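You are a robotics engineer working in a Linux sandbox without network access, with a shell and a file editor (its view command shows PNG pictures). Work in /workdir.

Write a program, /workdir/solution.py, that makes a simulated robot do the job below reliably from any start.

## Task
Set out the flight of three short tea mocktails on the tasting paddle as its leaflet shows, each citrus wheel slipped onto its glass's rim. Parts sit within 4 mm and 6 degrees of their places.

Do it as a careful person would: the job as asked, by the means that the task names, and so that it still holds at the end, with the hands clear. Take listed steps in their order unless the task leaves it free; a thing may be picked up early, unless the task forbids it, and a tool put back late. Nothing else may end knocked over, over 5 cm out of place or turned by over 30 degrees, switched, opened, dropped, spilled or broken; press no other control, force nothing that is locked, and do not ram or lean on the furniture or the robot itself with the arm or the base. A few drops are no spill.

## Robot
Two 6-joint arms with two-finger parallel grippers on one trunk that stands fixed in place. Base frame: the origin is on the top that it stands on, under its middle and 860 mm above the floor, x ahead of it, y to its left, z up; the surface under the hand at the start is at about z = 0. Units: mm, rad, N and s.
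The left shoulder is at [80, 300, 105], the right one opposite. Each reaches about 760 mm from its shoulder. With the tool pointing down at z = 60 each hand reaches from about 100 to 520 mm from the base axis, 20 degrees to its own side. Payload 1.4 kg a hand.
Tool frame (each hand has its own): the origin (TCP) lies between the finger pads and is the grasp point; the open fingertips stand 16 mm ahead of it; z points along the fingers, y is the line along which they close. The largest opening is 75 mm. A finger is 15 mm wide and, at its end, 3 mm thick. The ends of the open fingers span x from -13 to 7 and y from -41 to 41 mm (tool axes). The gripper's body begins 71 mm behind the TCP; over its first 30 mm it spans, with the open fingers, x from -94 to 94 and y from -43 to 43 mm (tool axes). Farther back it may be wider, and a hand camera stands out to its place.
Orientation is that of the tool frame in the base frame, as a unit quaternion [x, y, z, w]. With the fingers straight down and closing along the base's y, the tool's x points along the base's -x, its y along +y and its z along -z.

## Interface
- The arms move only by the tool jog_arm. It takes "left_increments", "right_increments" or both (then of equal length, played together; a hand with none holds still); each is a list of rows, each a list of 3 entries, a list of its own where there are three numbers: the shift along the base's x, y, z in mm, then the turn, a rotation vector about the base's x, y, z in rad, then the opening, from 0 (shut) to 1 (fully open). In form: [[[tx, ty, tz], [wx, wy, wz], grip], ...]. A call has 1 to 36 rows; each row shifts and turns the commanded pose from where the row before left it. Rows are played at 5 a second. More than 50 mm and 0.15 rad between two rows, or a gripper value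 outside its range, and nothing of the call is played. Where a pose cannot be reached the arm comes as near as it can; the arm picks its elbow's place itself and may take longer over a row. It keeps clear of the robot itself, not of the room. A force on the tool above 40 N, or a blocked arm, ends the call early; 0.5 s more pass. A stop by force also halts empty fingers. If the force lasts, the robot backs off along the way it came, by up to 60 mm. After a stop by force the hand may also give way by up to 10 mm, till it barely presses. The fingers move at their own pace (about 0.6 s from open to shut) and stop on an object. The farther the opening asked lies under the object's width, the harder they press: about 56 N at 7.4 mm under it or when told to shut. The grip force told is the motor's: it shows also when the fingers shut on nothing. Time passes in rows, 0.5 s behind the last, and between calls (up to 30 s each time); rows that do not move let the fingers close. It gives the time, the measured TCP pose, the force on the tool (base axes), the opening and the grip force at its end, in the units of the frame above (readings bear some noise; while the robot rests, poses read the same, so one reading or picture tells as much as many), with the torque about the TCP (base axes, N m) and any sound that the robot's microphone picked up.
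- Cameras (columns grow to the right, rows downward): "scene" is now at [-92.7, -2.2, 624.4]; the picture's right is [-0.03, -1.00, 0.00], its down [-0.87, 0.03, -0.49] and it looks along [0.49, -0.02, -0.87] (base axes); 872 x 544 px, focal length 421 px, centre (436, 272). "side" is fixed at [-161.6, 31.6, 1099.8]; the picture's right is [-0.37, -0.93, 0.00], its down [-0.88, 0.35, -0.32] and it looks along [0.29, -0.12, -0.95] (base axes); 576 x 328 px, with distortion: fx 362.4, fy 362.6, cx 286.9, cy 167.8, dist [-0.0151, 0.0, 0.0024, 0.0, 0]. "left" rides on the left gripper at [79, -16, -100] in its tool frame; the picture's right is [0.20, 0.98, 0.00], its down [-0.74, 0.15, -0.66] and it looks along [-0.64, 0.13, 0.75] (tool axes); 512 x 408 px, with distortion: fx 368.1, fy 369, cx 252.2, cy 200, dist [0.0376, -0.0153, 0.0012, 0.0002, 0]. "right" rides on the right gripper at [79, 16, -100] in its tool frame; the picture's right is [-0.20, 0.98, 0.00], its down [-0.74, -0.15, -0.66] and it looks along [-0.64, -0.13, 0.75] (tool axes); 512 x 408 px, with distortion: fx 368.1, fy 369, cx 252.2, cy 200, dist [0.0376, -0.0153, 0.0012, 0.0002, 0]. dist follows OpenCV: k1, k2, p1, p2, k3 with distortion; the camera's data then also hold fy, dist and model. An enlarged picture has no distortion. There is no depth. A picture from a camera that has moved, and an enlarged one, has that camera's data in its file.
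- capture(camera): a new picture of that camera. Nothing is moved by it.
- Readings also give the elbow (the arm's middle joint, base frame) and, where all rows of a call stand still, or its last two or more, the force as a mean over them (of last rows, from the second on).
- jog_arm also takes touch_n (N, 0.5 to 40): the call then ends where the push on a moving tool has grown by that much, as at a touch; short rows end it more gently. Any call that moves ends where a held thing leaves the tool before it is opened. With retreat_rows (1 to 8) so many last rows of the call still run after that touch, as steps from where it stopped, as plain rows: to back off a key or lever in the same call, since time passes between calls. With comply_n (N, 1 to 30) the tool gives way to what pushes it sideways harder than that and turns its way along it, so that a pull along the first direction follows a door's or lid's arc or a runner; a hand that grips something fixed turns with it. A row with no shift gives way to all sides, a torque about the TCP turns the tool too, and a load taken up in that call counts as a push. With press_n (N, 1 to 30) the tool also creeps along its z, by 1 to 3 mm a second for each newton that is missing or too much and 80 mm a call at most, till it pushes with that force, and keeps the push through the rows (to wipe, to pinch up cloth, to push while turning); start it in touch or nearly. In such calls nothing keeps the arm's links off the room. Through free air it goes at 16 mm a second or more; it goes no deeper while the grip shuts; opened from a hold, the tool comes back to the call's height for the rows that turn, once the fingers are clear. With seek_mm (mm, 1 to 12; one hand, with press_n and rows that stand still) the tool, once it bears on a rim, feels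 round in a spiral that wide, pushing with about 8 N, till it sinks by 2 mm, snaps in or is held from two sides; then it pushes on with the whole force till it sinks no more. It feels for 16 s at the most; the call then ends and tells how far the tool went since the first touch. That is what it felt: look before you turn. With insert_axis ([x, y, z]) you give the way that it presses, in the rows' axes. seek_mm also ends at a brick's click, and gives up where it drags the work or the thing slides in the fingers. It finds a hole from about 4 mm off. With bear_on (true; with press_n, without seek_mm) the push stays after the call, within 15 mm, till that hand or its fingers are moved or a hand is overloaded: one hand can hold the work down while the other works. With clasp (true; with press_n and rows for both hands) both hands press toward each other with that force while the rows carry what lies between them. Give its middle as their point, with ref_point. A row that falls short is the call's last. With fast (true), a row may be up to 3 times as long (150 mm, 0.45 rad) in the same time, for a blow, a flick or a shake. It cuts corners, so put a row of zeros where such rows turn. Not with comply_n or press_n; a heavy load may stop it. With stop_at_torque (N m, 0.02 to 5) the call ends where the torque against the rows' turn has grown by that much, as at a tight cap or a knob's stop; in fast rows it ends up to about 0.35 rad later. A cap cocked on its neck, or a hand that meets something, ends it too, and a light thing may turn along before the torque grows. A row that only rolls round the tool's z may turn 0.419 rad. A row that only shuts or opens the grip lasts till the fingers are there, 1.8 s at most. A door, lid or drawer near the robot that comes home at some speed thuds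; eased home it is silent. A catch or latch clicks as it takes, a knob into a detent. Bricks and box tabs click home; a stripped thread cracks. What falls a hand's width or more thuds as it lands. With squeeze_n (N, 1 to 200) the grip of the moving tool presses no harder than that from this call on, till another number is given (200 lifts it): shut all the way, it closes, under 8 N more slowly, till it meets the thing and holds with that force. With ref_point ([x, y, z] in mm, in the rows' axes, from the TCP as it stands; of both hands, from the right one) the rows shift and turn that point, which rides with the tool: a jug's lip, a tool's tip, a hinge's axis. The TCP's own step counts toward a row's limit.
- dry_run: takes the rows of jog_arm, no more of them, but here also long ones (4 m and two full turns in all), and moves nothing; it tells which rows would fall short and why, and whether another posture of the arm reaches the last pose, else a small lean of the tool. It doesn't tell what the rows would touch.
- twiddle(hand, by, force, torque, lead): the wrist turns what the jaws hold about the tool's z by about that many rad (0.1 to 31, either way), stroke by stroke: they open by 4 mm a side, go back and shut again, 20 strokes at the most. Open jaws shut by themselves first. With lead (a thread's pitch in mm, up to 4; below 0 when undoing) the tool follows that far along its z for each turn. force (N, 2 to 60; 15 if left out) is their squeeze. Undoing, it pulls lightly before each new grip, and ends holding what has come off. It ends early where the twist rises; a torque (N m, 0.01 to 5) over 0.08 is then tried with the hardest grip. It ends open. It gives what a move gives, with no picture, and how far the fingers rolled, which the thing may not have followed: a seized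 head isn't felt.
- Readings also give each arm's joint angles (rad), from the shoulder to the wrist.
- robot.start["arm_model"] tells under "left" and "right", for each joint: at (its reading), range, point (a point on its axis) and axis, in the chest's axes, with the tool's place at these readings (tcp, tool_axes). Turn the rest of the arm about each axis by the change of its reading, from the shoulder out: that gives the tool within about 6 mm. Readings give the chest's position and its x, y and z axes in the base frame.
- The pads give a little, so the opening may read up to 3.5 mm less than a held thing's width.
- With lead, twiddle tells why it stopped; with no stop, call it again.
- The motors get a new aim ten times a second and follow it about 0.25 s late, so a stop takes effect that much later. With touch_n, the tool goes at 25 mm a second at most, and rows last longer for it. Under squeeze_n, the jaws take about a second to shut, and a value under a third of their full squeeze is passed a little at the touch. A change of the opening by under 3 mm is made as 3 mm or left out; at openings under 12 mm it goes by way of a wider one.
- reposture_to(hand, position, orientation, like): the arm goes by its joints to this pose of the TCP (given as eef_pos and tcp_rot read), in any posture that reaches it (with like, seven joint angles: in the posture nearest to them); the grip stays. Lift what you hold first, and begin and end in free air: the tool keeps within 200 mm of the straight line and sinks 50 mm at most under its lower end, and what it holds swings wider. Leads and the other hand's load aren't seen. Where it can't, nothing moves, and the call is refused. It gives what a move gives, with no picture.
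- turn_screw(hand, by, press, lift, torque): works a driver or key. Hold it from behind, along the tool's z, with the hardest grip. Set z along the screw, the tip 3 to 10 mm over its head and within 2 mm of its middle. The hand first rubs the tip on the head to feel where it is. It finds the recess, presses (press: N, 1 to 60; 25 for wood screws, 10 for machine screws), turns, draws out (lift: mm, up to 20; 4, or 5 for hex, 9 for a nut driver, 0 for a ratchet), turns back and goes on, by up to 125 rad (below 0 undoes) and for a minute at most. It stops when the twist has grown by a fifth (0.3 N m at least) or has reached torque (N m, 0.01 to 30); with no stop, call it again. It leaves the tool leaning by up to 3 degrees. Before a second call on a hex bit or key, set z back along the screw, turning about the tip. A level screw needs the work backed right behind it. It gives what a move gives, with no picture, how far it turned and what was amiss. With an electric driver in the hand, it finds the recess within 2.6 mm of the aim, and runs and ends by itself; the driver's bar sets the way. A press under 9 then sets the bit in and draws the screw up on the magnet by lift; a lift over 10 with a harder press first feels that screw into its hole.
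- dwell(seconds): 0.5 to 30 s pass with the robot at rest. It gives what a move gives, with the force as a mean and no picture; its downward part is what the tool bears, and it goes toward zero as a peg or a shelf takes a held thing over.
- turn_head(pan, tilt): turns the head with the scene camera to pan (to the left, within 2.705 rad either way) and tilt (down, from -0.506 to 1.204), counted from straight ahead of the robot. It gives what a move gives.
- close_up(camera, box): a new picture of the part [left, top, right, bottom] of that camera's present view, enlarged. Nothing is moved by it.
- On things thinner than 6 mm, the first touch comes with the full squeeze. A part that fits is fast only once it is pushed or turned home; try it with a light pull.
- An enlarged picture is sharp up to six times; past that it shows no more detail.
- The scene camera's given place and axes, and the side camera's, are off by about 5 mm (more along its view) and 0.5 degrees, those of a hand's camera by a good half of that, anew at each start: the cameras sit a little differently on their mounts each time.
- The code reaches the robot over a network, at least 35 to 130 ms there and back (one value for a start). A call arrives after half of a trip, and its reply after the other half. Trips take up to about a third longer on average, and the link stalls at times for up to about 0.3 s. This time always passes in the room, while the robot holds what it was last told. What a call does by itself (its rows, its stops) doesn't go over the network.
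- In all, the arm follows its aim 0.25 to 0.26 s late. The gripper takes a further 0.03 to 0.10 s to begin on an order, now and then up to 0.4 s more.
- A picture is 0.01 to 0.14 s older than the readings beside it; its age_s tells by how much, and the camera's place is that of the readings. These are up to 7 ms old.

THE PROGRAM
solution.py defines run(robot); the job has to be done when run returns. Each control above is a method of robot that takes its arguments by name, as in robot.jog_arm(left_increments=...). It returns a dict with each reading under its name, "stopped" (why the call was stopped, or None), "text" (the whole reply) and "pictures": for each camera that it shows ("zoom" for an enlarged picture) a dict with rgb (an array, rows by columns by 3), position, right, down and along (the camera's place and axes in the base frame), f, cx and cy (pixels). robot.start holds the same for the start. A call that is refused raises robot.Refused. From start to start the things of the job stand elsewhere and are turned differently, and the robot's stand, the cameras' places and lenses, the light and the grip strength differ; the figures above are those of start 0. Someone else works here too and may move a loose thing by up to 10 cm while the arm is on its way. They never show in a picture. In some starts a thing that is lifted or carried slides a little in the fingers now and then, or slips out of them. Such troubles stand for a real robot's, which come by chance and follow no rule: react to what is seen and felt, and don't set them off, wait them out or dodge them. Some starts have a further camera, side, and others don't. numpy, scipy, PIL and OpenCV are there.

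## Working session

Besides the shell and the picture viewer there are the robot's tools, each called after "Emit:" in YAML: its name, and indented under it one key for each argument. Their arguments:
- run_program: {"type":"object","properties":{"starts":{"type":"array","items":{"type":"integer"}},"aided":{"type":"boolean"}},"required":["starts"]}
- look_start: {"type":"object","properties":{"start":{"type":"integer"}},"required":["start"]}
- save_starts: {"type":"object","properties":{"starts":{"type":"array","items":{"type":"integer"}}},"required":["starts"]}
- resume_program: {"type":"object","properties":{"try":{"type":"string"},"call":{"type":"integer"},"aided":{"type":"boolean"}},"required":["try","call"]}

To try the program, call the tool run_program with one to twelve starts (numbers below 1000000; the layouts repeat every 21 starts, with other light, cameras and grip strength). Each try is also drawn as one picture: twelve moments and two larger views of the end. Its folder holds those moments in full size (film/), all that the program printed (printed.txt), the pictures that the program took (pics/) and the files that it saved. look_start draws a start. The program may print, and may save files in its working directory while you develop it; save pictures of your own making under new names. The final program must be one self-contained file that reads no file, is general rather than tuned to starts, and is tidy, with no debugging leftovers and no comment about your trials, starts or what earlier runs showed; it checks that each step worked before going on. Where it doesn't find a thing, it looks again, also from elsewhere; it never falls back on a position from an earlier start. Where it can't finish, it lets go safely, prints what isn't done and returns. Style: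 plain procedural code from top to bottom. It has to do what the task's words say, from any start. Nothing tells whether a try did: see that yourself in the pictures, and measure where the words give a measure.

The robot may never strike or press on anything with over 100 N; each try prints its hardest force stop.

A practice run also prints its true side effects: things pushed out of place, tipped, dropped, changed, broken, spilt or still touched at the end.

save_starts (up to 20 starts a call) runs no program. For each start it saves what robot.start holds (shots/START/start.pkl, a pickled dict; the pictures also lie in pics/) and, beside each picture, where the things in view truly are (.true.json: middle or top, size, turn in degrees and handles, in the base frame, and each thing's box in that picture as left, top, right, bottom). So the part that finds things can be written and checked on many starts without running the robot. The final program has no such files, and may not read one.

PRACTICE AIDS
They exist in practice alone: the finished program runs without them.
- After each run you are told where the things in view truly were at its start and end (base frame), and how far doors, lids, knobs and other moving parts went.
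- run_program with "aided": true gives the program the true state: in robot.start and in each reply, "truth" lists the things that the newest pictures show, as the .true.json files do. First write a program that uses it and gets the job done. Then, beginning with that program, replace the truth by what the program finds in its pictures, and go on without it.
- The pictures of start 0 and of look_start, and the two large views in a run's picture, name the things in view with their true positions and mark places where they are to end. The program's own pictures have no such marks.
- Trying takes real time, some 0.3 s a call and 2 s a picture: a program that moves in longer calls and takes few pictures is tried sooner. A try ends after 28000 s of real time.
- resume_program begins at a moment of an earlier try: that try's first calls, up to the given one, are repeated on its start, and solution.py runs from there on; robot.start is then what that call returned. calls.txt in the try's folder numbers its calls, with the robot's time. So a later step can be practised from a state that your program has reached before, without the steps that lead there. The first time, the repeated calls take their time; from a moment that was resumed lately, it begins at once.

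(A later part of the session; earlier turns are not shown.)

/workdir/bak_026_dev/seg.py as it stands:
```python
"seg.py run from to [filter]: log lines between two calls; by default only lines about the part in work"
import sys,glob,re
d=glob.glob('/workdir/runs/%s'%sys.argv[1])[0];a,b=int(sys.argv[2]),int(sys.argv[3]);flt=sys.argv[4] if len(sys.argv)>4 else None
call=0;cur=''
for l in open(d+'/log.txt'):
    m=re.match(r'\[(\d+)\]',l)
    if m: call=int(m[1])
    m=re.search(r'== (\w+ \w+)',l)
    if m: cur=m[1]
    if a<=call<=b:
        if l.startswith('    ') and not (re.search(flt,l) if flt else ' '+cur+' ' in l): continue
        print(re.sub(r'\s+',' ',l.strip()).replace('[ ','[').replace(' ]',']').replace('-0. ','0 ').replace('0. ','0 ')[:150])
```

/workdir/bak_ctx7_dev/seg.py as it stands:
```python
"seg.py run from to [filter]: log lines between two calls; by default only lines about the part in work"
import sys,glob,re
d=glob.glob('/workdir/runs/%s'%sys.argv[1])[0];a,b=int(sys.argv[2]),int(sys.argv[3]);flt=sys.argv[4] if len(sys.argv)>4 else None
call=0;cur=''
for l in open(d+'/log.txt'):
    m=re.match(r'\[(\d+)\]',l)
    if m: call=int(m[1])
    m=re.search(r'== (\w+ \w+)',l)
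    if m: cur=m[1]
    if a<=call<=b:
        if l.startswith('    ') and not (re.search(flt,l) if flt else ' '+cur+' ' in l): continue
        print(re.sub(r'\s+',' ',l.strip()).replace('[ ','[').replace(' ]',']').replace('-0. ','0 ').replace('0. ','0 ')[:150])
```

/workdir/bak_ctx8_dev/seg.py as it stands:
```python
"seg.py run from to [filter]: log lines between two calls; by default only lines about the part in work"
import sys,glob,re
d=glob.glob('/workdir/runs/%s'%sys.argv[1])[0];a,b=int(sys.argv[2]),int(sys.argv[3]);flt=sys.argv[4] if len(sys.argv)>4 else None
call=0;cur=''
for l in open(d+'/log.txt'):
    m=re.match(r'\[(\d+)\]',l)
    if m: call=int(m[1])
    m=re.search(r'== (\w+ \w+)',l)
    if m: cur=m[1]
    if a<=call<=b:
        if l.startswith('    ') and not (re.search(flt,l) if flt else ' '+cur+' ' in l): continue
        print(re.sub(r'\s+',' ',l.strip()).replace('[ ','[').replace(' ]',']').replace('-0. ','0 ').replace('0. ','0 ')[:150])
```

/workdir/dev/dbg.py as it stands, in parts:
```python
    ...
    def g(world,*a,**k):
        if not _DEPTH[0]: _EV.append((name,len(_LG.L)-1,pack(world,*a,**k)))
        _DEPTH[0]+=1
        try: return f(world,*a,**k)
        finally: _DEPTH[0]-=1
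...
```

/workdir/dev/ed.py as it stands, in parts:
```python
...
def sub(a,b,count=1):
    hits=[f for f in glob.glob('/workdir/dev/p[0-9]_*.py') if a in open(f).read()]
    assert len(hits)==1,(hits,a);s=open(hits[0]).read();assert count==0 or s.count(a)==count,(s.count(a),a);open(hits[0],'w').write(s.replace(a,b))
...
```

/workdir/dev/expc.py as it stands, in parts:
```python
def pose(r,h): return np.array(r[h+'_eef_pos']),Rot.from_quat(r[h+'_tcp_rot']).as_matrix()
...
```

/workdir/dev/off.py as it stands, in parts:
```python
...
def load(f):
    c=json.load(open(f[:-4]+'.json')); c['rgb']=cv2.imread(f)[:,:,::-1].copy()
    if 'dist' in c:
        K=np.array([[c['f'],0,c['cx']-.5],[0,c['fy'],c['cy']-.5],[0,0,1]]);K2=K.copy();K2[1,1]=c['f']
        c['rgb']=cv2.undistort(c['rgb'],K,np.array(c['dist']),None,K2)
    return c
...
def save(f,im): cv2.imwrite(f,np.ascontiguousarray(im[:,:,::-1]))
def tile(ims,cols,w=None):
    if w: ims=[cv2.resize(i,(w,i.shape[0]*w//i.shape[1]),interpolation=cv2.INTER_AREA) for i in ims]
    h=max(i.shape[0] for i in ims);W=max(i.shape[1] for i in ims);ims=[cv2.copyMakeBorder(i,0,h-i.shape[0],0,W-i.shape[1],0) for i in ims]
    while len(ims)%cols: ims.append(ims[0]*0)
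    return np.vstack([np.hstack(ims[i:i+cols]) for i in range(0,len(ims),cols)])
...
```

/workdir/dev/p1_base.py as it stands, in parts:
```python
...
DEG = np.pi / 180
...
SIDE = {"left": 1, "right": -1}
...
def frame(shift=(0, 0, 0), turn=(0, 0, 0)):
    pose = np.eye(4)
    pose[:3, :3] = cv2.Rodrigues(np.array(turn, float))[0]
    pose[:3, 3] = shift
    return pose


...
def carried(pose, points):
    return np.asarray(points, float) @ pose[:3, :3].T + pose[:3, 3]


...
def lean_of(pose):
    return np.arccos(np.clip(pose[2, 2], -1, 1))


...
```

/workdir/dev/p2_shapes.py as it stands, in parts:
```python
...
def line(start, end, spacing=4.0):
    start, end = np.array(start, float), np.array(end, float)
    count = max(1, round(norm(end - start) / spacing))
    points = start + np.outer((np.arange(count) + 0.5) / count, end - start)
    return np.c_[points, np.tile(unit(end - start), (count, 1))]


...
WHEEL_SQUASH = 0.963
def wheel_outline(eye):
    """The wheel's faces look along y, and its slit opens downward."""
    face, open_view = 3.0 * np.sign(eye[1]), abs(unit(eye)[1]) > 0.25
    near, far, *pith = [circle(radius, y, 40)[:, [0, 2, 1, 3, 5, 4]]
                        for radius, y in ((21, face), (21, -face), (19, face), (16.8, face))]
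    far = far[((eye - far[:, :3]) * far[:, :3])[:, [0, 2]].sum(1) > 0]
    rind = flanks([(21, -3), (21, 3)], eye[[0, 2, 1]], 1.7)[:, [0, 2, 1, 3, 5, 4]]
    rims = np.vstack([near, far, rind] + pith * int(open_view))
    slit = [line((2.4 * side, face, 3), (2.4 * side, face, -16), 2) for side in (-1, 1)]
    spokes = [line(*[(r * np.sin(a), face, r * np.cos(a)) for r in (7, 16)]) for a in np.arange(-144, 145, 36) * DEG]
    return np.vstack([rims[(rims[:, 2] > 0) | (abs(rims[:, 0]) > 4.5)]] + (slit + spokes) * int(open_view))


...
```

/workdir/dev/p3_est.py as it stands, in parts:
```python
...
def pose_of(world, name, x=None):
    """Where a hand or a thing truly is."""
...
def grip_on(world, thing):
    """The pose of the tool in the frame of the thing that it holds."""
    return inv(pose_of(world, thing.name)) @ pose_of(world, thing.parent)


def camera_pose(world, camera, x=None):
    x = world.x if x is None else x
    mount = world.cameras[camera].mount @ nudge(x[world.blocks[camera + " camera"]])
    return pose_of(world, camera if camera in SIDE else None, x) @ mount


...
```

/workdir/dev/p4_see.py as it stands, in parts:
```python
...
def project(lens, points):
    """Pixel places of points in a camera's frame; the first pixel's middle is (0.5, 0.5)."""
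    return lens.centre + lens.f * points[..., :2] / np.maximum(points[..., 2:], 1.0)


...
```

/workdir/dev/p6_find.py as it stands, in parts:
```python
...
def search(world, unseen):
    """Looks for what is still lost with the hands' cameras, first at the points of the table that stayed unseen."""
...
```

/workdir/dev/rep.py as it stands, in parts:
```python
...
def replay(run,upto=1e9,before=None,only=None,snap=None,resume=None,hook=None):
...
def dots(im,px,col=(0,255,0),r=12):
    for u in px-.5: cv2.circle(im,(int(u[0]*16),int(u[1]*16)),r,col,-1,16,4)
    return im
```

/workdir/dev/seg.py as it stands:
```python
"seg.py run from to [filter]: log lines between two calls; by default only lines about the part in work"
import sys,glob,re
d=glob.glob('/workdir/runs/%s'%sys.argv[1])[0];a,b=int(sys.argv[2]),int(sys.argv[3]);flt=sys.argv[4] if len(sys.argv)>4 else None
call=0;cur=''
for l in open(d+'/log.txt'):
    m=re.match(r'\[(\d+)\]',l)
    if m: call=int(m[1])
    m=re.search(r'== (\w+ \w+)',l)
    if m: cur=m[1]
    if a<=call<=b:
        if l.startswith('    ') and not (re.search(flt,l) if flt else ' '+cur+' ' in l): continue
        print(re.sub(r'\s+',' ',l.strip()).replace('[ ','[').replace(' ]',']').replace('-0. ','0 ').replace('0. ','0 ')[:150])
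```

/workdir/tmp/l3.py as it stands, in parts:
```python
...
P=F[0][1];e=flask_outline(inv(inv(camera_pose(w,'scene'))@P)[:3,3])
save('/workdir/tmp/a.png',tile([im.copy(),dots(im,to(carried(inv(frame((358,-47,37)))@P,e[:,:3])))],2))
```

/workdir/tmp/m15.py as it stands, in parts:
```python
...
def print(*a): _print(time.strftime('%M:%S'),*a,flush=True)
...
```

```bash
cd /workdir; cat dev/mock.py; cat dev/p3_est.py | sed -n 1,207p
```

```text
"mock.py [-m] starts...: kinematic dry run of the whole job (no vision), to test the planner. -m: things displaced by up to 10 cm"
exec(open('/workdir/dev/off.py').read())
import traceback
class Mock(Replayer):
    def __init__(s,start):
        s.start=s.scene=start;s.q={h:read_joints(h,start) for h in SIDE};s.cmd={h:forward(FEET[h],s.q[h]) for h in SIDE};s.w={h:75. for h in SIDE};s.rows=0;s.calls=0;s.hold=0
    def reply(s):
        r={'stopped':None}
        for h in SIDE:
            a,b,c,d,e,f=s.q[h];sg=SIDE[h]
            r[h+'_joint angles']=[-sg*a,b,0,c,d,np.pi/2-sg*e,-sg*f];r[h+'_eef_pos']=s.cmd[h][:3,3].copy();r[h+'_width']=s.w[h];r[h+'_grasp_force']=10
        return r
    def jog_arm(s,**k):
        s.calls+=1
        for h in SIDE:
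            for t,w,g in k.get(h+'_increments',[]):
                assert norm(t)<50 and norm(w)<.15
                s.cmd[h]=frame(s.cmd[h][:3,3]+t,w)@frame(turn=turn_of(s.cmd[h]));s.q[h]=inverse(FEET[h],s.cmd[h]);s.w[h]=75*g if g else s.hold-1;s.rows+=1
                if joint_room(s.q[h])<-0.003: out.append('LIMIT%.2f'%joint_room(s.q[h]))
        return s.reply()
def find(w,pics,th):
    th.stand=th.shape.stand
    if hasattr(th,'pose'): put(w,th,None,th.pose,spread(.1,.1));return
    t=match_truth(w,shot_truth(S)).get(th.name)
    if t is None:
        if th.kind=='ball': put(w,th,None,frame((100,430,15)),spread(.1,.1))
        return
    P=truth_pose(t)
    if MOVE and th.kind in('flask','glass','ball'):
        T=shot_truth(S);others=[b for o in known_things(w) for b in thing_bodies(w,[o])]+[(truth_pose(u),b) for u in T if u is not t and u['centre']!=t['centre'] and kind_of(u['name']) in SHAPES for b in SHAPES[kind_of(u['name'])].solids+SHAPES[kind_of(u['name'])].stand]+FIXTURES[1:]+[(f,PLATE_ROOM) for f in FEET.values()]
        if RNG.random()<.4:
          for _ in range(30):
            a=RNG.uniform(0,7);Q=frame(RNG.uniform(50,100)*np.array([np.cos(a),np.sin(a),0]))@P
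            if gaps([(Q,b) for b in th.shape.solids],packed(others)).min()>15 and Q[0,3]>30: P=Q;break
    put(w,th,None,P,spread(.1,.1))
def take_picture(*a): return None
def verdict(*a,**k): return True
def observe_fingers(*a): return True
def search(w,u):
    for t in lost_things(w): t.sought=True
_take=take;_travel=travel;_nw=new_world;_bs=best_setting;_sd=set_down;out=[]
def new_world(r):
    global W;W=_nw(r);return W
def take(w,t,plan):
    w.robot.hold=HANDLING[t.kind].width;out.append('%s%d%s%d/%.0f'%(t.kind[0],t.column,plan.hand[0].upper(),round(np.arccos(-(plan.turn @ plan.grip)[2, 2]) / DEG),plan.cost));return _take(w,t,plan)
def set_down(w,t,p):
    _sd(w,t,p)
    if p.on is None: out.append('RELAY')
    elif t.kind=='card': out[-1]+='l%.0f'%(lean_of(t.pose)/DEG)+'F'*int(t.pose[0,0]<0)
def travel(w,h,g):
    global LAST;LAST=(h,g);t=time.time();r=_travel(w,h,g)
    if time.time()-t>4: out.append('(%.0fs)'%(time.time()-t))
    return r
_print=print
def print(*a):
    if 'is set out' not in a[0]: out.append('{%s}'%a[0])
if __name__=='__main__':
  MOVE='-m' in sys.argv
  for S in [int(a) for a in sys.argv[1:] if a[0]!='-']:
    RNG=np.random.default_rng(S);S%=21
    out.clear();t0=time.time();R=Mock(pickle.load(open(f'/workdir/shots/{S}/start.pkl','rb')))
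    try: run(R)
    except Exception as e:
        out.append('!! '+traceback.format_exc()[-700:])
    _print(S,' '.join(out)[:900],'%.0fs'%(time.time()-t0),R.calls,flush=True)
# ---------------------------------------------------------------- the common estimate
# world.x holds small corrections, in named blocks, and world.cov how uncertain they are.

JOINT_PLAY = np.array([3.0, 3.5, 3.0, 5.0, 6.0, 6.0]) / 1000


def spread(shift, turn):
    """Standard deviations of a pose, from mm and degrees (one value or three for each)."""
    return np.r_[np.broadcast_to(shift, 3), np.broadcast_to(turn, 3) * DEG]


def set_block(world, name, deviations):
    """Starts a block anew: no correction, this uncertainty, and no ties to the others."""
    if name not in world.blocks:
        world.blocks[name] = len(world.x) + np.arange(len(deviations))
        world.x, world.cov = np.pad(world.x, (0, len(deviations))), np.pad(world.cov, (0, len(deviations)))
    block = world.blocks[name]
    world.x[block] = world.cov[block, :] = world.cov[:, block] = 0
    world.cov[block, block] = np.square(deviations)


def pose_cov(deviations, about):
    """The covariance of a pose that is uncertain along and about the axes of a frame within it."""
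    turn = about[:3, :3]
    effects = np.block([[turn, np.cross(about[:3, 3], turn.T).T], [0 * turn, turn]]) * deviations
    return effects @ effects.T


def loosen(world, name, deviations, about=np.eye(4)):
    """Adds uncertainty to a block."""
    block = world.blocks[name]
    world.cov[np.ix_(block, block)] += pose_cov(deviations, about)


def put(world, thing, parent, pose, deviations):
    """Notes that a thing is at this pose in its parent: None (the table), a hand or the paddle."""
    thing.parent, thing.pose, thing.lost, thing.sought = parent, pose, False, False
    set_block(world, thing.name, deviations)


def arm_model(world, hand, x=None):
    """Where an arm's foot truly stands, and what has to be added to its joints' readings."""
    x = world.x if x is None else x
    return Record(hand=hand, foot=FEET[hand] @ nudge(x[world.blocks[hand + " foot"]]),
                  errors=x[world.blocks[hand + " zero"]] + x[world.blocks[hand + " play"]])


def pose_of(world, name, x=None):
    """Where a hand or a thing truly is."""
    x = world.x if x is None else x
    if name is None:
        return np.eye(4)
    if name in SIDE:
        model = arm_model(world, name, x)
        return forward(model.foot, world.arms[name].joints + model.errors)
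    thing = world.things[name]
    return pose_of(world, thing.parent, x) @ thing.pose @ nudge(x[world.blocks[name]])


def grip_on(world, thing):
    """The pose of the tool in the frame of the thing that it holds."""
    return inv(pose_of(world, thing.name)) @ pose_of(world, thing.parent)


def camera_pose(world, camera, x=None):
    x = world.x if x is None else x
    mount = world.cameras[camera].mount @ nudge(x[world.blocks[camera + " camera"]])
    return pose_of(world, camera if camera in SIDE else None, x) @ mount


def sensitivity(world, relative):
    """A pose that depends on the estimate, and its change (in its own axes) with each entry."""
    pose = relative(world.x)
    back, slopes = inv(pose), np.zeros((6, len(world.x)))
    for index in range(len(world.x)):
        x = world.x.copy()
        x[index] += 1e-6
        change = (back @ relative(x) - np.eye(4)) / 1e-6
        slopes[:, index] = np.r_[change[:3, 3], change[2, 1], change[0, 2], change[1, 0]]
    return pose, slopes


def update(world, slopes, information, pull):
    """A Kalman step for evidence about slopes @ x, given as information and information @ error."""
    gain = world.cov @ slopes.T @ inv(np.eye(len(pull)) + information @ slopes @ world.cov @ slopes.T)
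    world.x += gain @ pull
    world.cov -= gain @ information @ slopes @ world.cov
    world.cov = (world.cov + world.cov.T) / 2


def read_joints(hand, reply):
    """The joint readings in this program's signs, sharpened by the finer reading of the tool's place."""
    swing, shoulder, _, elbow, pitch, yaw, roll = reply[hand + "_joint angles"]
    joints = np.array([-SIDE[hand] * swing, shoulder, elbow, pitch, SIDE[hand] * (np.pi / 2 - yaw), -SIDE[hand] * roll])
    place = forward(FEET[hand], joints)[:3, 3]
    effects = np.array([forward(FEET[hand], joints + step)[:3, 3] - place for step in np.eye(6) / 1000]) * 1000
    return joints + effects @ np.linalg.solve(effects.T @ effects + 150 ** 2 * np.eye(3), reply[hand + "_eef_pos"] - place)


def note_readings(world, reply):
    for hand, arm in world.arms.items():
        joints = read_joints(hand, reply)
        moved = abs(joints - arm.joints)
        kept = np.exp(-np.maximum(moved - 0.001, 0) / 0.02)
        play = world.blocks[hand + " play"]
        world.x[play] *= kept
        world.cov[play, :] *= kept[:, None]
        world.cov[:, play] *= kept
        loosen(world, hand + " play", JOINT_PLAY * np.sqrt(1 - kept ** 2))
        arm.joints, arm.width = joints, reply[hand + "_width"]


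def given_pose(picture):
    pose = np.eye(4)
    pose[:3, :3] = Rotation.from_matrix(np.array([picture[axis] for axis in ("right", "down", "along")]).T).as_matrix()
    pose[:3, 3] = picture["position"]
    return pose


def new_world(robot):
    world = Record(robot=robot, x=np.zeros(0), cov=np.zeros((0, 0)), blocks={}, things={}, done={}, arms={}, cameras={},
                   fixtures=list(FIXTURES), shunned=[], random=np.random.default_rng(0))
    for number, (kind, colour) in enumerate(THINGS):
        name = f"{kind} {number}" if THINGS.count((kind, colour)) > 1 else f"{colour} {kind}" if colour else kind
        world.things[name] = Record(name=name, kind=kind, colour=colour, shape=SHAPES[kind], stand=[], parent=None,
                                    lost=True, sought=False, dropped=False, refuted=[])
    for hand in SIDE:
        world.arms[hand] = Record(joints=np.zeros(6), grip=1.0, known=False)
        set_block(world, hand + " zero", np.array([1.2, 1.5, 1.5, 2.5, 2.5, 2.5]) * DEG)
        set_block(world, hand + " play", JOINT_PLAY)
        set_block(world, hand + " foot", spread((9, 9, 3), (0.7, 0.7, 0)))
        set_block(world, hand + " camera", spread(2.7, 0.35))
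    set_block(world, "scene camera", spread((4, 4, 9), 0.5))
    note_readings(world, robot.start)
    robot.turn_head(pan=0.0, tilt=1.07)
    pictures = {**robot.start["pictures"], **robot.capture(camera="scene")["pictures"]}
    for camera in ("scene", *SIDE):
        picture, carrier = pictures[camera], pose_of(world, camera if camera in SIDE else None)
        world.cameras[camera] = Record(mount=inv(carrier) @ given_pose(picture), f=picture["f"],
                                       centre=np.array([picture["cx"], picture["cy"]]),
                                       size=np.array(picture["rgb"].shape[1::-1]))
    return world


# ---------------------------------------------------------------- what stands where

def hand_bodies(hand, tool, width, with_camera=True):
    bodies = [(tool @ frame((0, side * width / 2, 0)), body) for side in (-1, 1) for body in FINGER_SOLIDS[side]]
    return bodies + [(tool, body) for body in HAND_SOLIDS + CAMERA_SOLIDS[hand] * with_camera]


UPPER_ARM, FOREARM, WRIST = [drum([(radius, -25), (radius, length + 20)]) for radius, length in zip((38, 40, 42), LINKS)]
WRIST_MOTOR = drum([(37, 25), (37, 92)], frame(LINKS[2] * UP, (0, -90 * DEG, 0)))
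ARM_FOOT = drum([(44, 0), (44, 120)])
# The room that the robot keeps free over the plate under each arm.
PLATE_ROOM = solid([point + (0, y, 0) for y in (-73, 73) for radius, z in ((25, 10), (42, 30), (49, 44), (42, 58), (30, 70), (10, 80))
                    for point in ring(radius, z, 12)])
# The table, the robot's pole with its foot, and the space beyond the work area, where the leaflet leans.
FIXTURES = [(np.eye(4), body) for body in (
    box((-500, 900), (-900, 900), (-50, 0)), drum([(56, 0), (56, 40)]), box((-130, 36), (-36, 36), (0, 600)),
    solid([(x + 0.45 * z, y, z) for x in (500, 900) for y in (-900, 900) for z in (0, 500)]),
    box((-500, 900), (710, 900), (0, 600)), box((-500, 900), (-900, -710), (0, 600)))]


def arm_bodies(foot, joints):
    """The arm's foot, its three links and the motor on its wrist."""
    points = arm_points(foot, joints)
    pitch = np.cumsum(joints[1:4]) - [0, ELBOW_BEND, 0]
    return [(foot, ARM_FOOT)] + [(frame(points[k], joints[0] * UP) @ frame(turn=(0, pitch[k], 0)), body)
                                 for k, body in zip((0, 1, 2, 2), (UPPER_ARM, FOREARM, WRIST, WRIST_MOTOR))]


def robot_bodies(world, hand, with_camera=True):
    model, arm = arm_model(world, hand), world.arms[hand]
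    return arm_bodies(model.foot, arm.joints + model.errors) + hand_bodies(hand, pose_of(world, hand), arm.width, with_camera)


def known_things(world):
    """The things whose places are known: not lost, and not on something that is lost."""
    def lost(name):
        return name in world.things and (world.things[name].lost or lost(world.things[name].parent))
    return [thing for thing in world.things.values() if not lost(thing.name)]


def held_by(world, hand):
    return [thing for thing in known_things(world) if thing.parent == hand]


def thing_bodies(world, things):
    poses = [pose_of(world, thing.name) for thing in things]
    return [(pose, body) for pose, thing in zip(poses, things) for body in thing.shape.solids + thing.stand]


def hidden(points, eye, bodies, margin=1.5):
    """Which points have one of the bodies between themselves and the eye."""
    blocked = np.zeros(len(points), bool)
    for pose, body in bodies:
        back = inv(pose)
        at_eye = body.planes[:, :3] @ carried(back, eye) + body.planes[:, 3] - margin
        at_point = carried(back, points) @ body.planes[:, :3].T + body.planes[:, 3] - margin
        crossing = at_eye / (at_eye - at_point + 1e-9)
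        enter = np.where(at_point < at_eye, crossing, 0).max(1)
        leave = np.where(at_point > at_eye, crossing, 1).min(1)
        blocked |= np.maximum(enter, 0) < np.minimum(leave, 1)
    return blocked
```

```bash
cd /workdir; cat tmp/b3.py; cat tmp/b1.py; python3 tmp/b1.py 027 2>&1 | tail -20; python3 dev/seg.py 027_start45 700 760 'wheel|glass' | tail -28
```

```text
import sys,glob,pickle,re,numpy as np
run,a,b=sys.argv[1],int(sys.argv[2]),int(sys.argv[3]);pat=sys.argv[4]
L=pickle.load(open('/workdir/runs/%s/log.pkl'%run,'rb'));T=[r['truth'] for n,k,r in L if len(r.get('truth',[]))>12][-1]
p=[t for t in T if 'paddle' in t['name']][0];an=np.radians(p['yaw']);R=np.array([[np.cos(an),-np.sin(an),0],[np.sin(an),np.cos(an),0],[0,0,1]])
f=lambda c:(np.array(c)-p['centre'])@R+(30,0,9);x0=float(sys.argv[5]) if len(sys.argv)>5 else None
for i in range(a,b+1):
    n,k,r=L[i]
    if n!='jog_arm': continue
    h='left' if 'left_increments' in k else 'right';s=''
    for t in r['truth']:
        c=f(t['centre'])
        if re.search(pat,t['name']) and (x0 is None or abs(c[0]-x0)<50): s+=' %s %.0f,%.0f,%.0f/%d%s'%(t['name'].split()[-1][0],*c,t['tilt'],'%+d'%((t['yaw']-p['yaw']+90)%180-90) if re.search('wheel|card',t['name']) else '')
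    print(i,len(k[h+'_increments']),'%.1f %.0fN'%(r[h+'_width'],r[h+'_grasp_force']),'%.0f,%.0f,%.0f'%tuple(f(r[h+'_eef_pos'])),s)
import sys,glob,pickle,re,numpy as np
np.set_printoptions(suppress=True,precision=0,linewidth=200)
for d in sorted(glob.glob('/workdir/runs/%s*'%sys.argv[1]),key=lambda d:int(d.split('start')[1])):
    L=pickle.load(open(d+'/log.pkl','rb'));txt=open(d+'/log.txt').read()
    rel=[(int(a),b) for a,b in re.findall(r'\[(\d+)\]\s+release (\w+ \w+)',txt)];first=min([a for a,b in rel if 'wheel' in b]+[1e9])-60
    base={};seen=set()
    for i,(n,k,r) in enumerate(L):
        if i<first or n!='jog_arm': continue
        T=r['truth'];G=[t for t in T if t['name'].endswith('glass')]
        for b in [t for t in T if t['name'].endswith('ball') and 30<t['centre'][2]<45]:
            g=min(G,key=lambda g:np.linalg.norm(np.subtract(g['centre'],b['centre'])));key=tuple(np.round(np.array(g['centre'][:2])/40));off=np.subtract(b['centre'],g['centre'])[:2]
            key=min(base,key=lambda q:np.linalg.norm(np.subtract(q,g['centre'][:2]))) if base and min(np.linalg.norm(np.subtract(q,g['centre'][:2])) for q in base)<20 else tuple(g['centre'][:2])
            base.setdefault(key,off)
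            if np.linalg.norm(off-base[key])>2.5 and key not in seen:
                seen.add(key);w=min([t for t in T if 'wheel' in t['name']],key=lambda w:np.linalg.norm(np.subtract(w['centre'],g['centre'])));a,nm=min(rel,key=lambda x:abs(x[0]-i))
                print(d[-7:],i,'release',a,nm,'ball',base[key],off,'wheel z',w['centre'][2],'r',np.linalg.norm(np.subtract(w['centre'],g['centre'])[:2]).round(),'tilt',w['tilt'],'gtilt',[min([t for t in L[j][2]['truth'] if t['name'].endswith('glass')],key=lambda t:np.linalg.norm(np.subtract(t['centre'],g['centre'])))['tilt'] for j in range(i-6,i+3)])
    print(d[-7:],'initial',[float(np.linalg.norm(v).round()) for v in base.values()])
start42 initial [0.0, 1.0, 1.0]
start43 initial [0.0, 1.0, 1.0]
start44 initial [1.0, 1.0, 1.0]
start45 747 release 752 orange wheel ball [-1.  0.] [-1.  9.] wheel z 110.0 r 30.0 tilt 20 gtilt [0, 0, 0, 0, 0, 1, 0, 0, 1]
start45 initial [1.0, 0.0, 1.0]
start46 initial [1.0, 1.0, 1.0]
start47 877 release 917 orange wheel ball [-1.  0.] [-1.  3.] wheel z 114.0 r 29.0 tilt 17 gtilt [0, 0, 0, 0, 0, 0, 2, 2, 1]
start47 initial [1.0, 1.0, 1.0]
start48 initial [0.0, 1.0, 1.0]
start49 initial [1.0, 0.0, 0.0]
start50 initial []
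start51 956 release 917 lime wheel ball [1. 0.] [ -1. -10.] wheel z 118.0 r 33.0 tilt 13 gtilt [0, 0, 0, 0, 0, 1, 0, 0, 0]
start51 initial [0.0, 1.0, 1.0]
[702] glide -0.9 0.6 in 5
[703] shut 40.0 5.1
[711] glide -0.4 0.3 in 8
r orange wheel 0.59/152 [0 0.4 1.6 -0.3 -1.6 -0.9] err [0 4.5 -0.7] tilt 0/1.5
[714] travel right [286. -14.4 139.6] miss [-1.4 -3.3 -0.8]
r glass 6 0.40/102 [0.3 1. -0.4 0 0.1 -0.1] err [-4.6 5.6 0.] tilt 0/0.0
s glass 6 0.58/142 [0 0 0 0 0 0.] err [-4.6 5.6 0.] tilt 0/0.0
r orange wheel 0.42/148 [0.2 0.2 1.5 0.4 0.5 -0.] err [-3. 4.5 -0.4] tilt 19/13.1
s orange wheel 0.40/69 [-0.2 0.3 -0.6 -0.2 0.2 -0.1] err [-2.8 4.9 -0.8] tilt 19/13.3
[730] glide -2.2 0.5 in 14
r glass 6 0.39/103 [0.3 0.2 -0.5 0 0 0.1] err [-4.6 5.6 0.] tilt 0/0.0
s glass 6 0.58/131 [0 0 0 0 0 0.] err [-4.6 5.6 0.] tilt 0/0.0
r orange wheel 0.44/148 [0 0 0.1 0 0.3 0.] err [-3.7 5.5 -0.1] tilt 20/13.9
s orange wheel 0.40/67 [-0.1 0.1 -0.2 -0.1 0.1 -0.] err [-3.6 5.7 -0.2] tilt 20/13.9
[733] glide -0.5 0.4 in 1
r glass 6 0.39/101 [0 0 0.1 0 0 -0.] err [-4.5 5.6 0.] tilt 0/0.0
s glass 6 0.56/123 [0 0 0 0 0 0.] err [-4.5 5.6 0.] tilt 0/0.0
r orange wheel 0.46/148 [0 0 0 0 0.2 0.] err [-3.6 5. 0.3] tilt 20/14.2
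s orange wheel 0.46/67 [-0.1 0 -0.1 0 0.2 -0.] err [-3.6 5.1 0.2] tilt 20/14.4
[750] glide 0.2 0.5 in 15
r glass 6 0.45/120 [-0.4 0.1 0.8 0 0.1 -0.2] err [-4.5 5.6 0.1] tilt 1/0.0
s glass 6 0.36/110 [0 0 0 0 0 -0.] err [-4.5 5.6 0.1] tilt 1/0.0
[752] WIDE glass 6 True 0.45 0.36 0.49 0.60 0.64 0.46 [-0.3 0.1 0.6 -0.1 -0.4 0.] err [-4.4 6.3 0.7] tilt 1/0.4
r orange wheel 0.48/148 [0 -0.2 0.2 0.3 0.3 0.1] err [-2.3 6. -0.1] tilt 20/14.8
s orange wheel 0.44/71 [0.1 -0.4 0.2 0.3 0.2 0.2] err [-2.8 5.9 0.1] tilt 20/15.0
[752] release orange wheel [0.4 -0.8 0.2 0.9 2.4 0.1] grip [0 -0.8 -17.8]
```

```bash
cd /workdir; python3 tmp/b3.py 027_start45 702 753 'orange wheel' | awk 'NR<16 || NR>28' | cut -c1-90; echo; python3 dev/seg.py 027_start47 835 885 'wheel|glass' | tail -24
```

```text
702 1 57.8 0N 290,10,26  w 295,14,27/0-5
703 6 40.0 5N 291,10,24  w 294,14,27/0-5
704 1 40.0 5N 291,11,27  w 295,15,30/0-5
705 1 40.0 4N 291,10,29  w 294,13,32/0-5
706 1 40.0 5N 290,10,34  w 294,14,36/0-5
707 1 40.0 5N 290,9,38  w 294,13,41/0-5
708 1 40.0 5N 291,10,44  w 294,14,46/0-5
709 1 40.0 5N 291,9,48  w 294,13,50/0-5
710 1 40.0 4N 291,11,52  w 294,14,55/0-5
711 1 40.0 5N 290,9,55  w 294,13,57/0-5
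712 4 40.0 5N 290,9,55  w 294,13,57/0-5
714 33 39.4 5N -53,-20,136  w -61,-21,143/19+0
717 1 39.4 5N -55,-20,136  w -62,-20,144/20+0
718 1 39.4 5N -56,-18,135  w -64,-19,142/20+0
719 1 39.4 5N -57,-18,135  w -63,-18,142/20+0
737 1 39.4 6N -62,-18,121  w -69,-18,128/20+0
738 1 39.4 5N -61,-18,119  w -68,-18,126/20+0
739 1 39.4 5N -62,-19,117  w -69,-18,125/20+0
740 1 39.4 5N -62,-19,115  w -69,-18,122/20+0
741 1 39.4 6N -62,-19,113  w -69,-18,121/20+0
742 1 39.4 5N -63,-19,111  w -69,-19,119/20+0
743 1 39.4 5N -63,-19,110  w -70,-19,118/20+0
744 1 39.4 5N -63,-19,108  w -70,-18,116/20+0
745 1 39.4 6N -63,-19,106  w -70,-19,113/20+0
746 1 39.4 5N -64,-20,105  w -71,-20,112/20+0
747 1 39.4 5N -64,-20,103  w -71,-20,110/20+0
748 1 39.4 6N -65,-19,101  w -72,-19,109/20+0
749 1 39.4 5N -65,-19,100  w -72,-19,108/20+0
750 1 39.4 5N -66,-19,98  w -73,-19,105/20+0
753 3 54.3 0N -66,-19,97  w -73,-19,98/13-2

[842] glide -0.5 0.6 in 8
r orange wheel 0.69/150 [0 -0.6 0.1 -0.3 -1.5 0.5] err [2.8 5.4 -0.1] tilt 0/1.9
[845] travel right [242.9 129.5 143.2] miss [-2. -4.7 1.5]
r glass 7 0.42/100 [0.1 0.6 -0.1 -0.1 0.1 -0.] err [-2.7 2.5 -0.1] tilt 0/0.1
s glass 7 0.47/47 [0 0 0 0 0 -0.] err [-2.7 2.5 -0.1] tilt 0/0.1
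[847] WIDE glass 7 True 0.42 0.47 0.56 0.58 0.55 0.49 [-0.3 0.3 1.2 0.3 0.8 -0.] err [-2.7 2.3 1.1] tilt 0/0.8
r orange wheel 0.51/150 [0 -0.1 0.2 0.1 -0.5 0.4] err [-1.8 1.9 0.5] tilt 15/12.9
s orange wheel 0.54/58 [-0.4 -0.5 0.1 0.6 -0.3 -0.1] err [-2.3 2.3 0.7] tilt 15/12.6
[855] glide 0.1 0.3 in 8
r glass 7 0.43/99 [0 -0.2 0.7 -0.3 0 -0.1] err [-2.8 2.4 1.3] tilt 0/0.5
s glass 7 0.51/53 [0 -0.1 0 0 0 -0.] err [-2.9 2.4 1.2] tilt 0/0.5
r orange wheel 0.54/152 [0 0 0 0 -0.1 0.1] err [-2. 2.6 2.2] tilt 16/14.2
s orange wheel 0.50/53 [0 -0.2 -0.4 0.1 -0.1 -0.] err [-2.2 2.7 1.9] tilt 16/14.1
[872] glide 6.4 0.4 in 15
r glass 7 0.48/109 [-0.1 -0.3 0.4 0 0 -0.] err [-3.1 2.4 1.5] tilt 0/0.6
s glass 7 0.58/50 [0 0 0 0 0 -0.] err [-3.1 2.4 1.5] tilt 0/0.6
r orange wheel 0.54/154 [0 0.1 -0.1 0 -0.2 0.3] err [-2.5 3.2 1.] tilt 17/14.4
s orange wheel 0.47/48 [0.3 0.1 -0.1 -0.4 -0.1 -0.] err [-2.4 3. 0.8] tilt 17/14.3
[874] Trying again: the orange wheel did not go in.
r orange wheel 0.57/151 [0 -0.1 0.1 0.5 0.3 0.] err [-2.4 3.1 0.7] tilt 17/14.7
[884] glide 0.2 0.4 in 8
```

```bash
cd /workdir; cat tmp/s2.py; ls tmp/snap* | head -30; for r in runs/026_* runs/027_*; do echo -n "${r:5}: "; grep -B1 "release .* wheel" $r/log.txt | grep -o "tilt [0-9]*/[0-9.]*" | tr '\n' ' '; echo; done
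```

```text
"s2.py tag 'python setup' starts...: wheel errors at release under a variant"
exec(open('/workdir/dev/rep.py').read());import re
SLIP=None;VERB=0;GRIPDEV=None
exec(sys.argv[2]);rows=[]
for s in sys.argv[3:] or '23 33 34 35 36 38 39 40'.split():
    run='026_start'+s
    lines=open('/workdir/runs/%s/log.txt'%run).read().splitlines()
    end=[int(re.match(r'\[(\d+)',l)[1]) for l in lines if re.search(r'sits \w+ wheel',l)][2]
    def tr(w,call,name):
        for j in range(call-1,call-15,-1):
            T=[t for t in w.C[j][2].get('truth') or [] if t['name']==name]
            if T: return np.array(T[0]['centre']),w.C[j][2]['truth']
    def hook(w,name,call,a):
        if name=='loosen' and 'wheel' in a[0] and w.things[a[0]].parent in SIDE and SLIP is not None: return (a[0],SLIP,grip_on(w,w.things[a[0]]))
        if name=='put' and a[1]=='wheel':
            th=w.things[a[0]]
            if a[3] in SIDE:
                P=pose_of(w,th.name);tool=pose_of(w,a[3]);th.first=(inv(tool)@P)[:3,3]
                if GRIPDEV is not None: return a[:5]+(GRIPDEV,)
            elif a[3] and th.parent in SIDE:
                c,T=tr(w,call,th.name);G=pose_of(w,a[3]);g=min([t for t in T if 'glass' in t['name']],key=lambda t:norm(c-t['centre']))
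                e=pose_of(w,th.name)[:3,3]-carried(G,(0,0,45))-(c-g['centre']);tool=pose_of(w,th.parent)
                rows.append(np.r_[e@G[:3,:3],e@tool[:3,:3],(inv(tool)@pose_of(w,th.name))[:3,3]-th.first,SIDE[th.parent],tool[:3,0]@G[:3,1],np.arccos(-tool[2,2])/DEG])
                if VERB: print(s,th.name[:5],rows[-1].round(1),flush=True)
        return a
    for r in replay(run,upto=end,resume='/workdir/tmp/snap_%s.pkl'%run,hook=hook): pass
A=np.array(rows);np.save('/workdir/tmp/s2_%s.npy'%sys.argv[1],A);print(sys.argv[1],'mean',A[:,:9].mean(0),'\n    sd',A[:,:9].std(0),'rms y %.2f'%np.sqrt((A[:,1]**2).mean()))
tmp/snap_026_start23.pkl
tmp/snap_026_start33.pkl
tmp/snap_026_start34.pkl
tmp/snap_026_start35.pkl
tmp/snap_026_start36.pkl
tmp/snap_026_start38.pkl
tmp/snap_026_start39.pkl
tmp/snap_026_start40.pkl
tmp/snap_027_start46_763.pkl
tmp/snap_027_start46_793.pkl
026_start23: tilt 12/14.6 tilt 14/13.5 tilt 15/14.1 
026_start33: tilt 15/13.2 tilt 14/13.9 tilt 15/13.6 
026_start34: tilt 15/13.7 tilt 14/13.7 tilt 15/13.6 
026_start35: tilt 15/13.4 tilt 13/15.0 tilt 13/15.2 
026_start36: tilt 13/14.8 tilt 15/13.6 tilt 13/13.9 
026_start38: tilt 15/13.9 tilt 15/13.8 tilt 15/13.3 
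026_start39: tilt 20/18.7 tilt 14/13.8 tilt 14/13.5 
026_start40: tilt 14/13.7 tilt 15/14.3 tilt 14/13.4 
027_start42: tilt 15/13.3 tilt 15/13.2 tilt 15/13.6 tilt 15/13.4 
027_start43: tilt 12/14.3 tilt 15/13.7 tilt 16/13.7 tilt 11/14.1 
027_start44: tilt 11/14.3 tilt 15/13.4 tilt 16/13.7 tilt 16/13.3 
027_start45: tilt 20/15.0 tilt 15/13.4 tilt 16/13.5 tilt 16/13.7 
027_start46: tilt 1/1.7 tilt 5/2.7 tilt 1/1.8 tilt 1/1.3 tilt 0/13.5 tilt 13/12.9 
027_start47: tilt 15/17.3 tilt 16/13.8 tilt 16/13.6 tilt 12/14.2 
027_start48: tilt 17/14.1 tilt 15/13.2 tilt 16/13.3 tilt 12/14.1 
027_start49: tilt 16/13.5 tilt 15/13.0 tilt 16/13.6 tilt 12/14.0 
027_start50: 
027_start51: tilt 16/13.7 tilt 13/13.8 tilt 16/13.6 tilt 12/14.4 
```

```bash
cd /workdir; export OMP_NUM_THREADS=1 OPENBLAS_NUM_THREADS=1; cat > tmp/mksnap.py <<'E'
"snapshots before the first wheel"
exec(open('/workdir/dev/rep.py').read());import re
for run in sys.argv[1:]:
    c=[int(m[1]) for l in open('/workdir/runs/%s/log.txt'%run) if (m:=re.match(r'\[(\d+)\] == \w+ wheel',l))][0]+1
    for r in replay(run,snap=(c,'/workdir/tmp/snap_%s.pkl'%run)): pass
E
(python3 tmp/mksnap.py 027_start45 027_start42 027_start43 027_start44 &  python3 tmp/mksnap.py 027_start47 027_start48 027_start49 027_start51; wait) 2>&1 | tail; ls tmp/snap_027*
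```

```text
tmp/snap_027_start42.pkl
tmp/snap_027_start43.pkl
tmp/snap_027_start44.pkl
tmp/snap_027_start45.pkl
tmp/snap_027_start46_763.pkl
tmp/snap_027_start46_793.pkl
tmp/snap_027_start47.pkl
tmp/snap_027_start48.pkl
tmp/snap_027_start49.pkl
tmp/snap_027_start51.pkl
```

```bash
cd /workdir; export OMP_NUM_THREADS=1 OPENBLAS_NUM_THREADS=1; cat > tmp/s3.py <<'E'
"face views of held wheels right after the lift, with the outline at zero spin"
exec(open('/workdir/dev/rep.py').read());import re
ims=[]
for run in sys.argv[1:]:
    n=0
    for r in replay(run,resume='/workdir/tmp/snap_%s.pkl'%run):
        th=r.thing
        if th.kind=='wheel' and th.parent in SIDE and r.pose[2,3]<80:
            w=r.w;pic=r.pics[0];P=r.pose.copy()
            # remove the spin
            s=np.arcsin(-P[2,0]);P=P@frame(turn=(0,-s,0))
            rel=inv(camera_pose(w,pic.camera))@P;eye=inv(rel)[:3,3];sg=np.sign(eye[1]);k=8
            U,Z=np.meshgrid(np.arange(-26,26,1/k)+.5/k,np.arange(26,-26,-1/k)-.5/k)
            pts=np.dstack([-sg*U,0*U+sg*3,Z]);im=cv2.remap(pic.rgb,(project(pic,carried(rel,pts))-.5).astype('f4'),None,cv2.INTER_CUBIC)
            e=th.shape.outline(eye)[:,:3]*(WHEEL_SQUASH,1,1);q=eye+(e-eye)*((eye[1]-sg*3)/(eye[1]-e[:,1]))[:,None]
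            dots(im,np.c_[(-sg*q[:,0]+26)*k,(26-q[:,2])*k],(0,0,255),14);ims.append(im);print(run,th.name,th.parent,'spin %.1f'%(s/DEG),'eye',eye.round(),r.truth['tilt']);break
save('/workdir/tmp/a.png',tile(ims,3))
E
python3 tmp/s3.py 027_start45 027_start42 027_start43 027_start44 027_start47 027_start48
```

```text
027_start45 orange wheel right spin -1.5 eye [-15. -97.  85.] 0
027_start42 orange wheel right spin -1.0 eye [ -17. -104.   82.] 0
027_start43 orange wheel right spin 1.7 eye [-17. -97.  83.] 0
027_start44 orange wheel right spin 0.2 eye [-15. -99.  80.] 0
027_start47 orange wheel right spin 1.5 eye [ -15. -100.   89.] 0
027_start48 orange wheel right spin -1.4 eye [ -18. -103.   86.] 0
```

View /workdir/tmp/a.png

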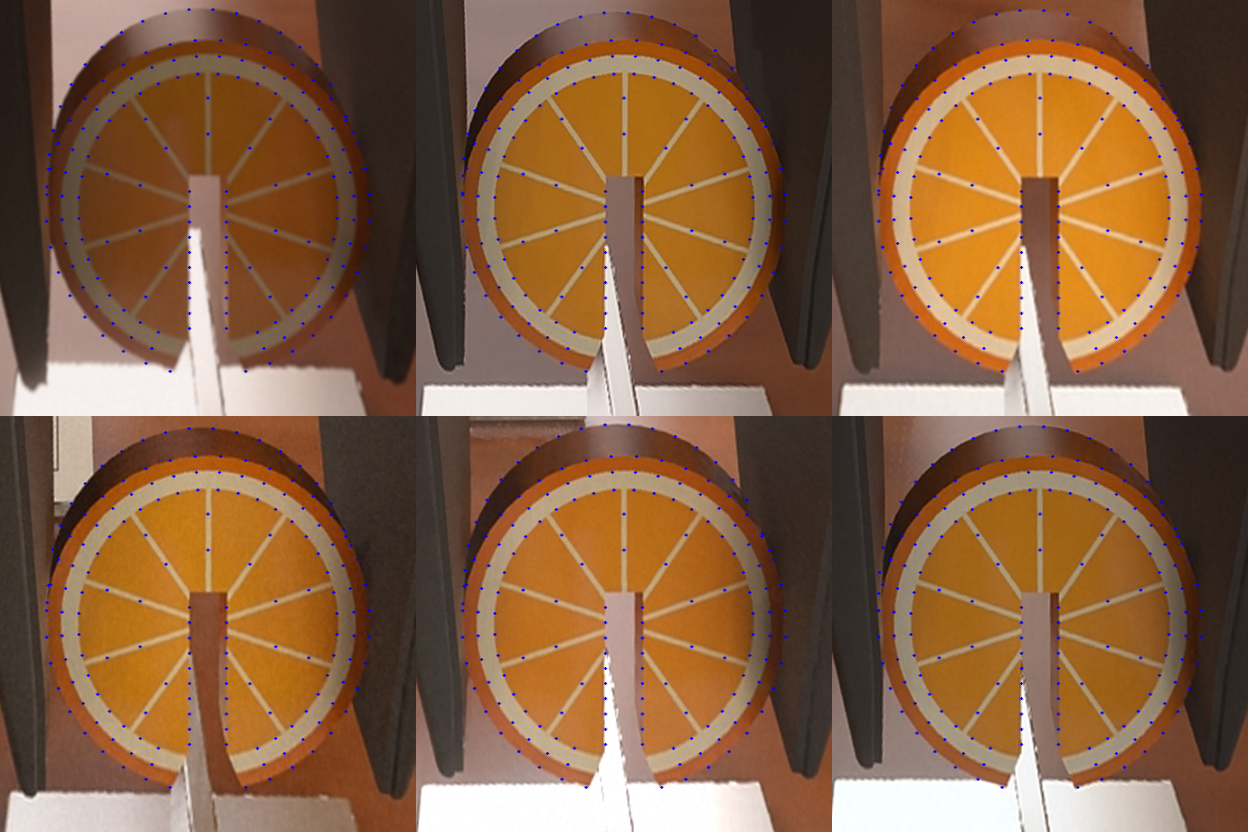

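```bash
cd /workdir; export OMP_NUM_THREADS=1 OPENBLAS_NUM_THREADS=1; cat dev/ed.py; grep -n -A6 "^def line" dev/p2_shapes.py; grep -n "allow_slip" dev/p*.py
PYTHONPATH=dev python3 - <<'E'
from ed import *
sub('''    spokes = [line(*[(r * np.sin(a), face, r * np.cos(a)) for r in (7, 16)]) for a in np.arange(-144, 145, 36) * DEG]
''','''    spokes = [line(*carried(frame(turn=(0, angle, 0)), np.array([(x, face, 7), (x, face, 16)])))
              for angle in np.arange(-144, 145, 36) * DEG for x in (-0.35, 0.35)]
''')
E
cat > tmp/s4.py <<'E'
"s4.py 'setup' runs: spin error of wheels at release"
exec(open('/workdir/dev/rep.py').read());import re
SLIP=None
exec(sys.argv[1]);rows=[]
for run in sys.argv[2:]:
    lines=open('/workdir/runs/%s/log.txt'%run).read().splitlines()
    end=[int(re.match(r'\[(\d+)',l)[1]) for l in lines if re.search(r'sits \w+ wheel',l)][2]
    def tr(w,call,name):
        for j in range(call-1,call-15,-1):
            T=[t for t in w.C[j][2].get('truth') or [] if t['name']==name]
            if T: return T[0],w.C[j][2]['truth']
    def hook(w,name,call,a):
        if name=='loosen' and 'wheel' in a[0] and w.things[a[0]].parent in SIDE and SLIP is not None: return (a[0],SLIP,grip_on(w,w.things[a[0]]))
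        if name=='put' and a[1]=='wheel' and a[3] and a[3] not in SIDE and w.things[a[0]].parent in SIDE:
            th=w.things[a[0]];t,T=tr(w,call,th.name);c=np.array(t['centre']);G=pose_of(w,a[3]);g=min([t for t in T if 'glass' in t['name']],key=lambda t:norm(c-t['centre']))
            e=pose_of(w,th.name)[:3,3]-carried(G,(0,0,45))-(c-g['centre'])
            rows.append(np.r_[e@G[:3,:3],t['tilt']-lean_of(pose_of(w,th.name))/DEG])
        return a
    for r in replay(run,upto=end,resume='/workdir/tmp/snap_%s.pkl'%run,hook=hook): pass
A=np.array(rows);print(sys.argv[1][:40],'spin',A[:,3].round(1),'mean',A.mean(0),'sd',A.std(0))
E
R="027_start45 027_start42 027_start43 027_start44 027_start47 027_start48 027_start49"
python3 tmp/s4.py "pass" $R & python3 tmp/s4.py "
SLIP=spread((1.2,.3,1.2),(2,2.5,.8));_a=allow_slip
def allow_slip(w,t,shift=(1.2,.3,1.2),turn=(.6,2.5,.8)): _a(w,t,shift,(3.5*turn[0],*turn[1:]) if t.kind=='wheel' else turn)" $R; wait
```

```text
import glob
def sub(a,b,count=1):
    hits=[f for f in glob.glob('/workdir/dev/p[0-9]_*.py') if a in open(f).read()]
    assert len(hits)==1,(hits,a);s=open(hits[0]).read();assert count==0 or s.count(a)==count,(s.count(a),a);open(hits[0],'w').write(s.replace(a,b))
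def between(a,b,new):
    "replace from a up to (not including) b; b=None: to the end of the file"
    hits=[f for f in glob.glob('/workdir/dev/p[0-9]_*.py') if a in open(f).read()]
    assert len(hits)==1,(hits,a);s=open(hits[0]).read();i=s.index(a);j=len(s) if b is None else s.index(b,i+1);open(hits[0],'w').write(s[:i]+new+s[j:])
41:def line(start, end, spacing=4.0):
42-    start, end = np.array(start, float), np.array(end, float)
43-    count = max(1, round(norm(end - start) / spacing))
44-    points = start + np.outer((np.arange(count) + 0.5) / count, end - start)
45-    return np.c_[points, np.tile(unit(end - start), (count, 1))]
46-
47-
dev/p4_see.py:165:def allow_slip(world, thing, shift=(1.2, 0.3, 1.2), turn=(0.6, 2.5, 0.8)):
dev/p4_see.py:206:            allow_slip(world, thing, (5, 0.5, 5), (1.5, 9, 2))
dev/p8_run.py:21:    allow_slip(world, thing)
dev/p8_run.py:104:    allow_slip(world, thing)
dev/p8_run.py:116:    allow_slip(world, thing)
pass spin [ 4.5 -0.   0.6 -0.5  0.2 -0.8 -0.4 -0.4 -0.2 -1.2 -0.9  0.1  0.5  0.3 -0.1 -0.3 -0.5  0.6 -0.1 -1.1  0.1] mean [-0.47  0.5  -0.72  0.03] sd [0.77 0.69 0.57 1.12]

SLIP=spread((1.2,.3,1.2),(2,2.5,.8));_a spin [ 3.9  1.   1.3  0.2  0.6 -0.7  2.  -0.   0.7 -2.4 -1.7  0.3  1.1  1.  -1.  -1.2 -0.1  0.8 -0.3 -1.9  0.1] mean [-0.53  0.53 -0.82  0.18] sd [0.72 0.66 0.56 1.39]
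```

```bash
cd /workdir; export OMP_NUM_THREADS=1 OPENBLAS_NUM_THREADS=1; python3 dev/ov.py 027_start45 3 520 713 715 716 731 751 752; python3 - <<'E'
import pickle
L=pickle.load(open('/workdir/runs/027_start45/log.pkl','rb'))
for i in (712,714,750): print([t for t in L[i][2]['truth'] if t['name']=='orange wheel'])
E
```

```text
[{'name': 'orange wheel', 'centre': [350.0, -372.0, 57.0], 'size': [42.0, 6.0, 41.0], 'yaw': -91.0, 'tilt': 0, 'foot_top_z': [37.0, 78.0]}]
[{'name': 'orange wheel', 'centre': [292.0, -21.0, 143.0], 'size': [42.0, 6.0, 41.0], 'yaw': -86.0, 'tilt': 19, 'foot_top_z': [116.0, 169.0]}]
[{'name': 'orange wheel', 'centre': [293.0, -9.0, 105.0], 'size': [42.0, 6.0, 41.0], 'yaw': -86.0, 'tilt': 20, 'foot_top_z': [79.0, 132.0]}]
```

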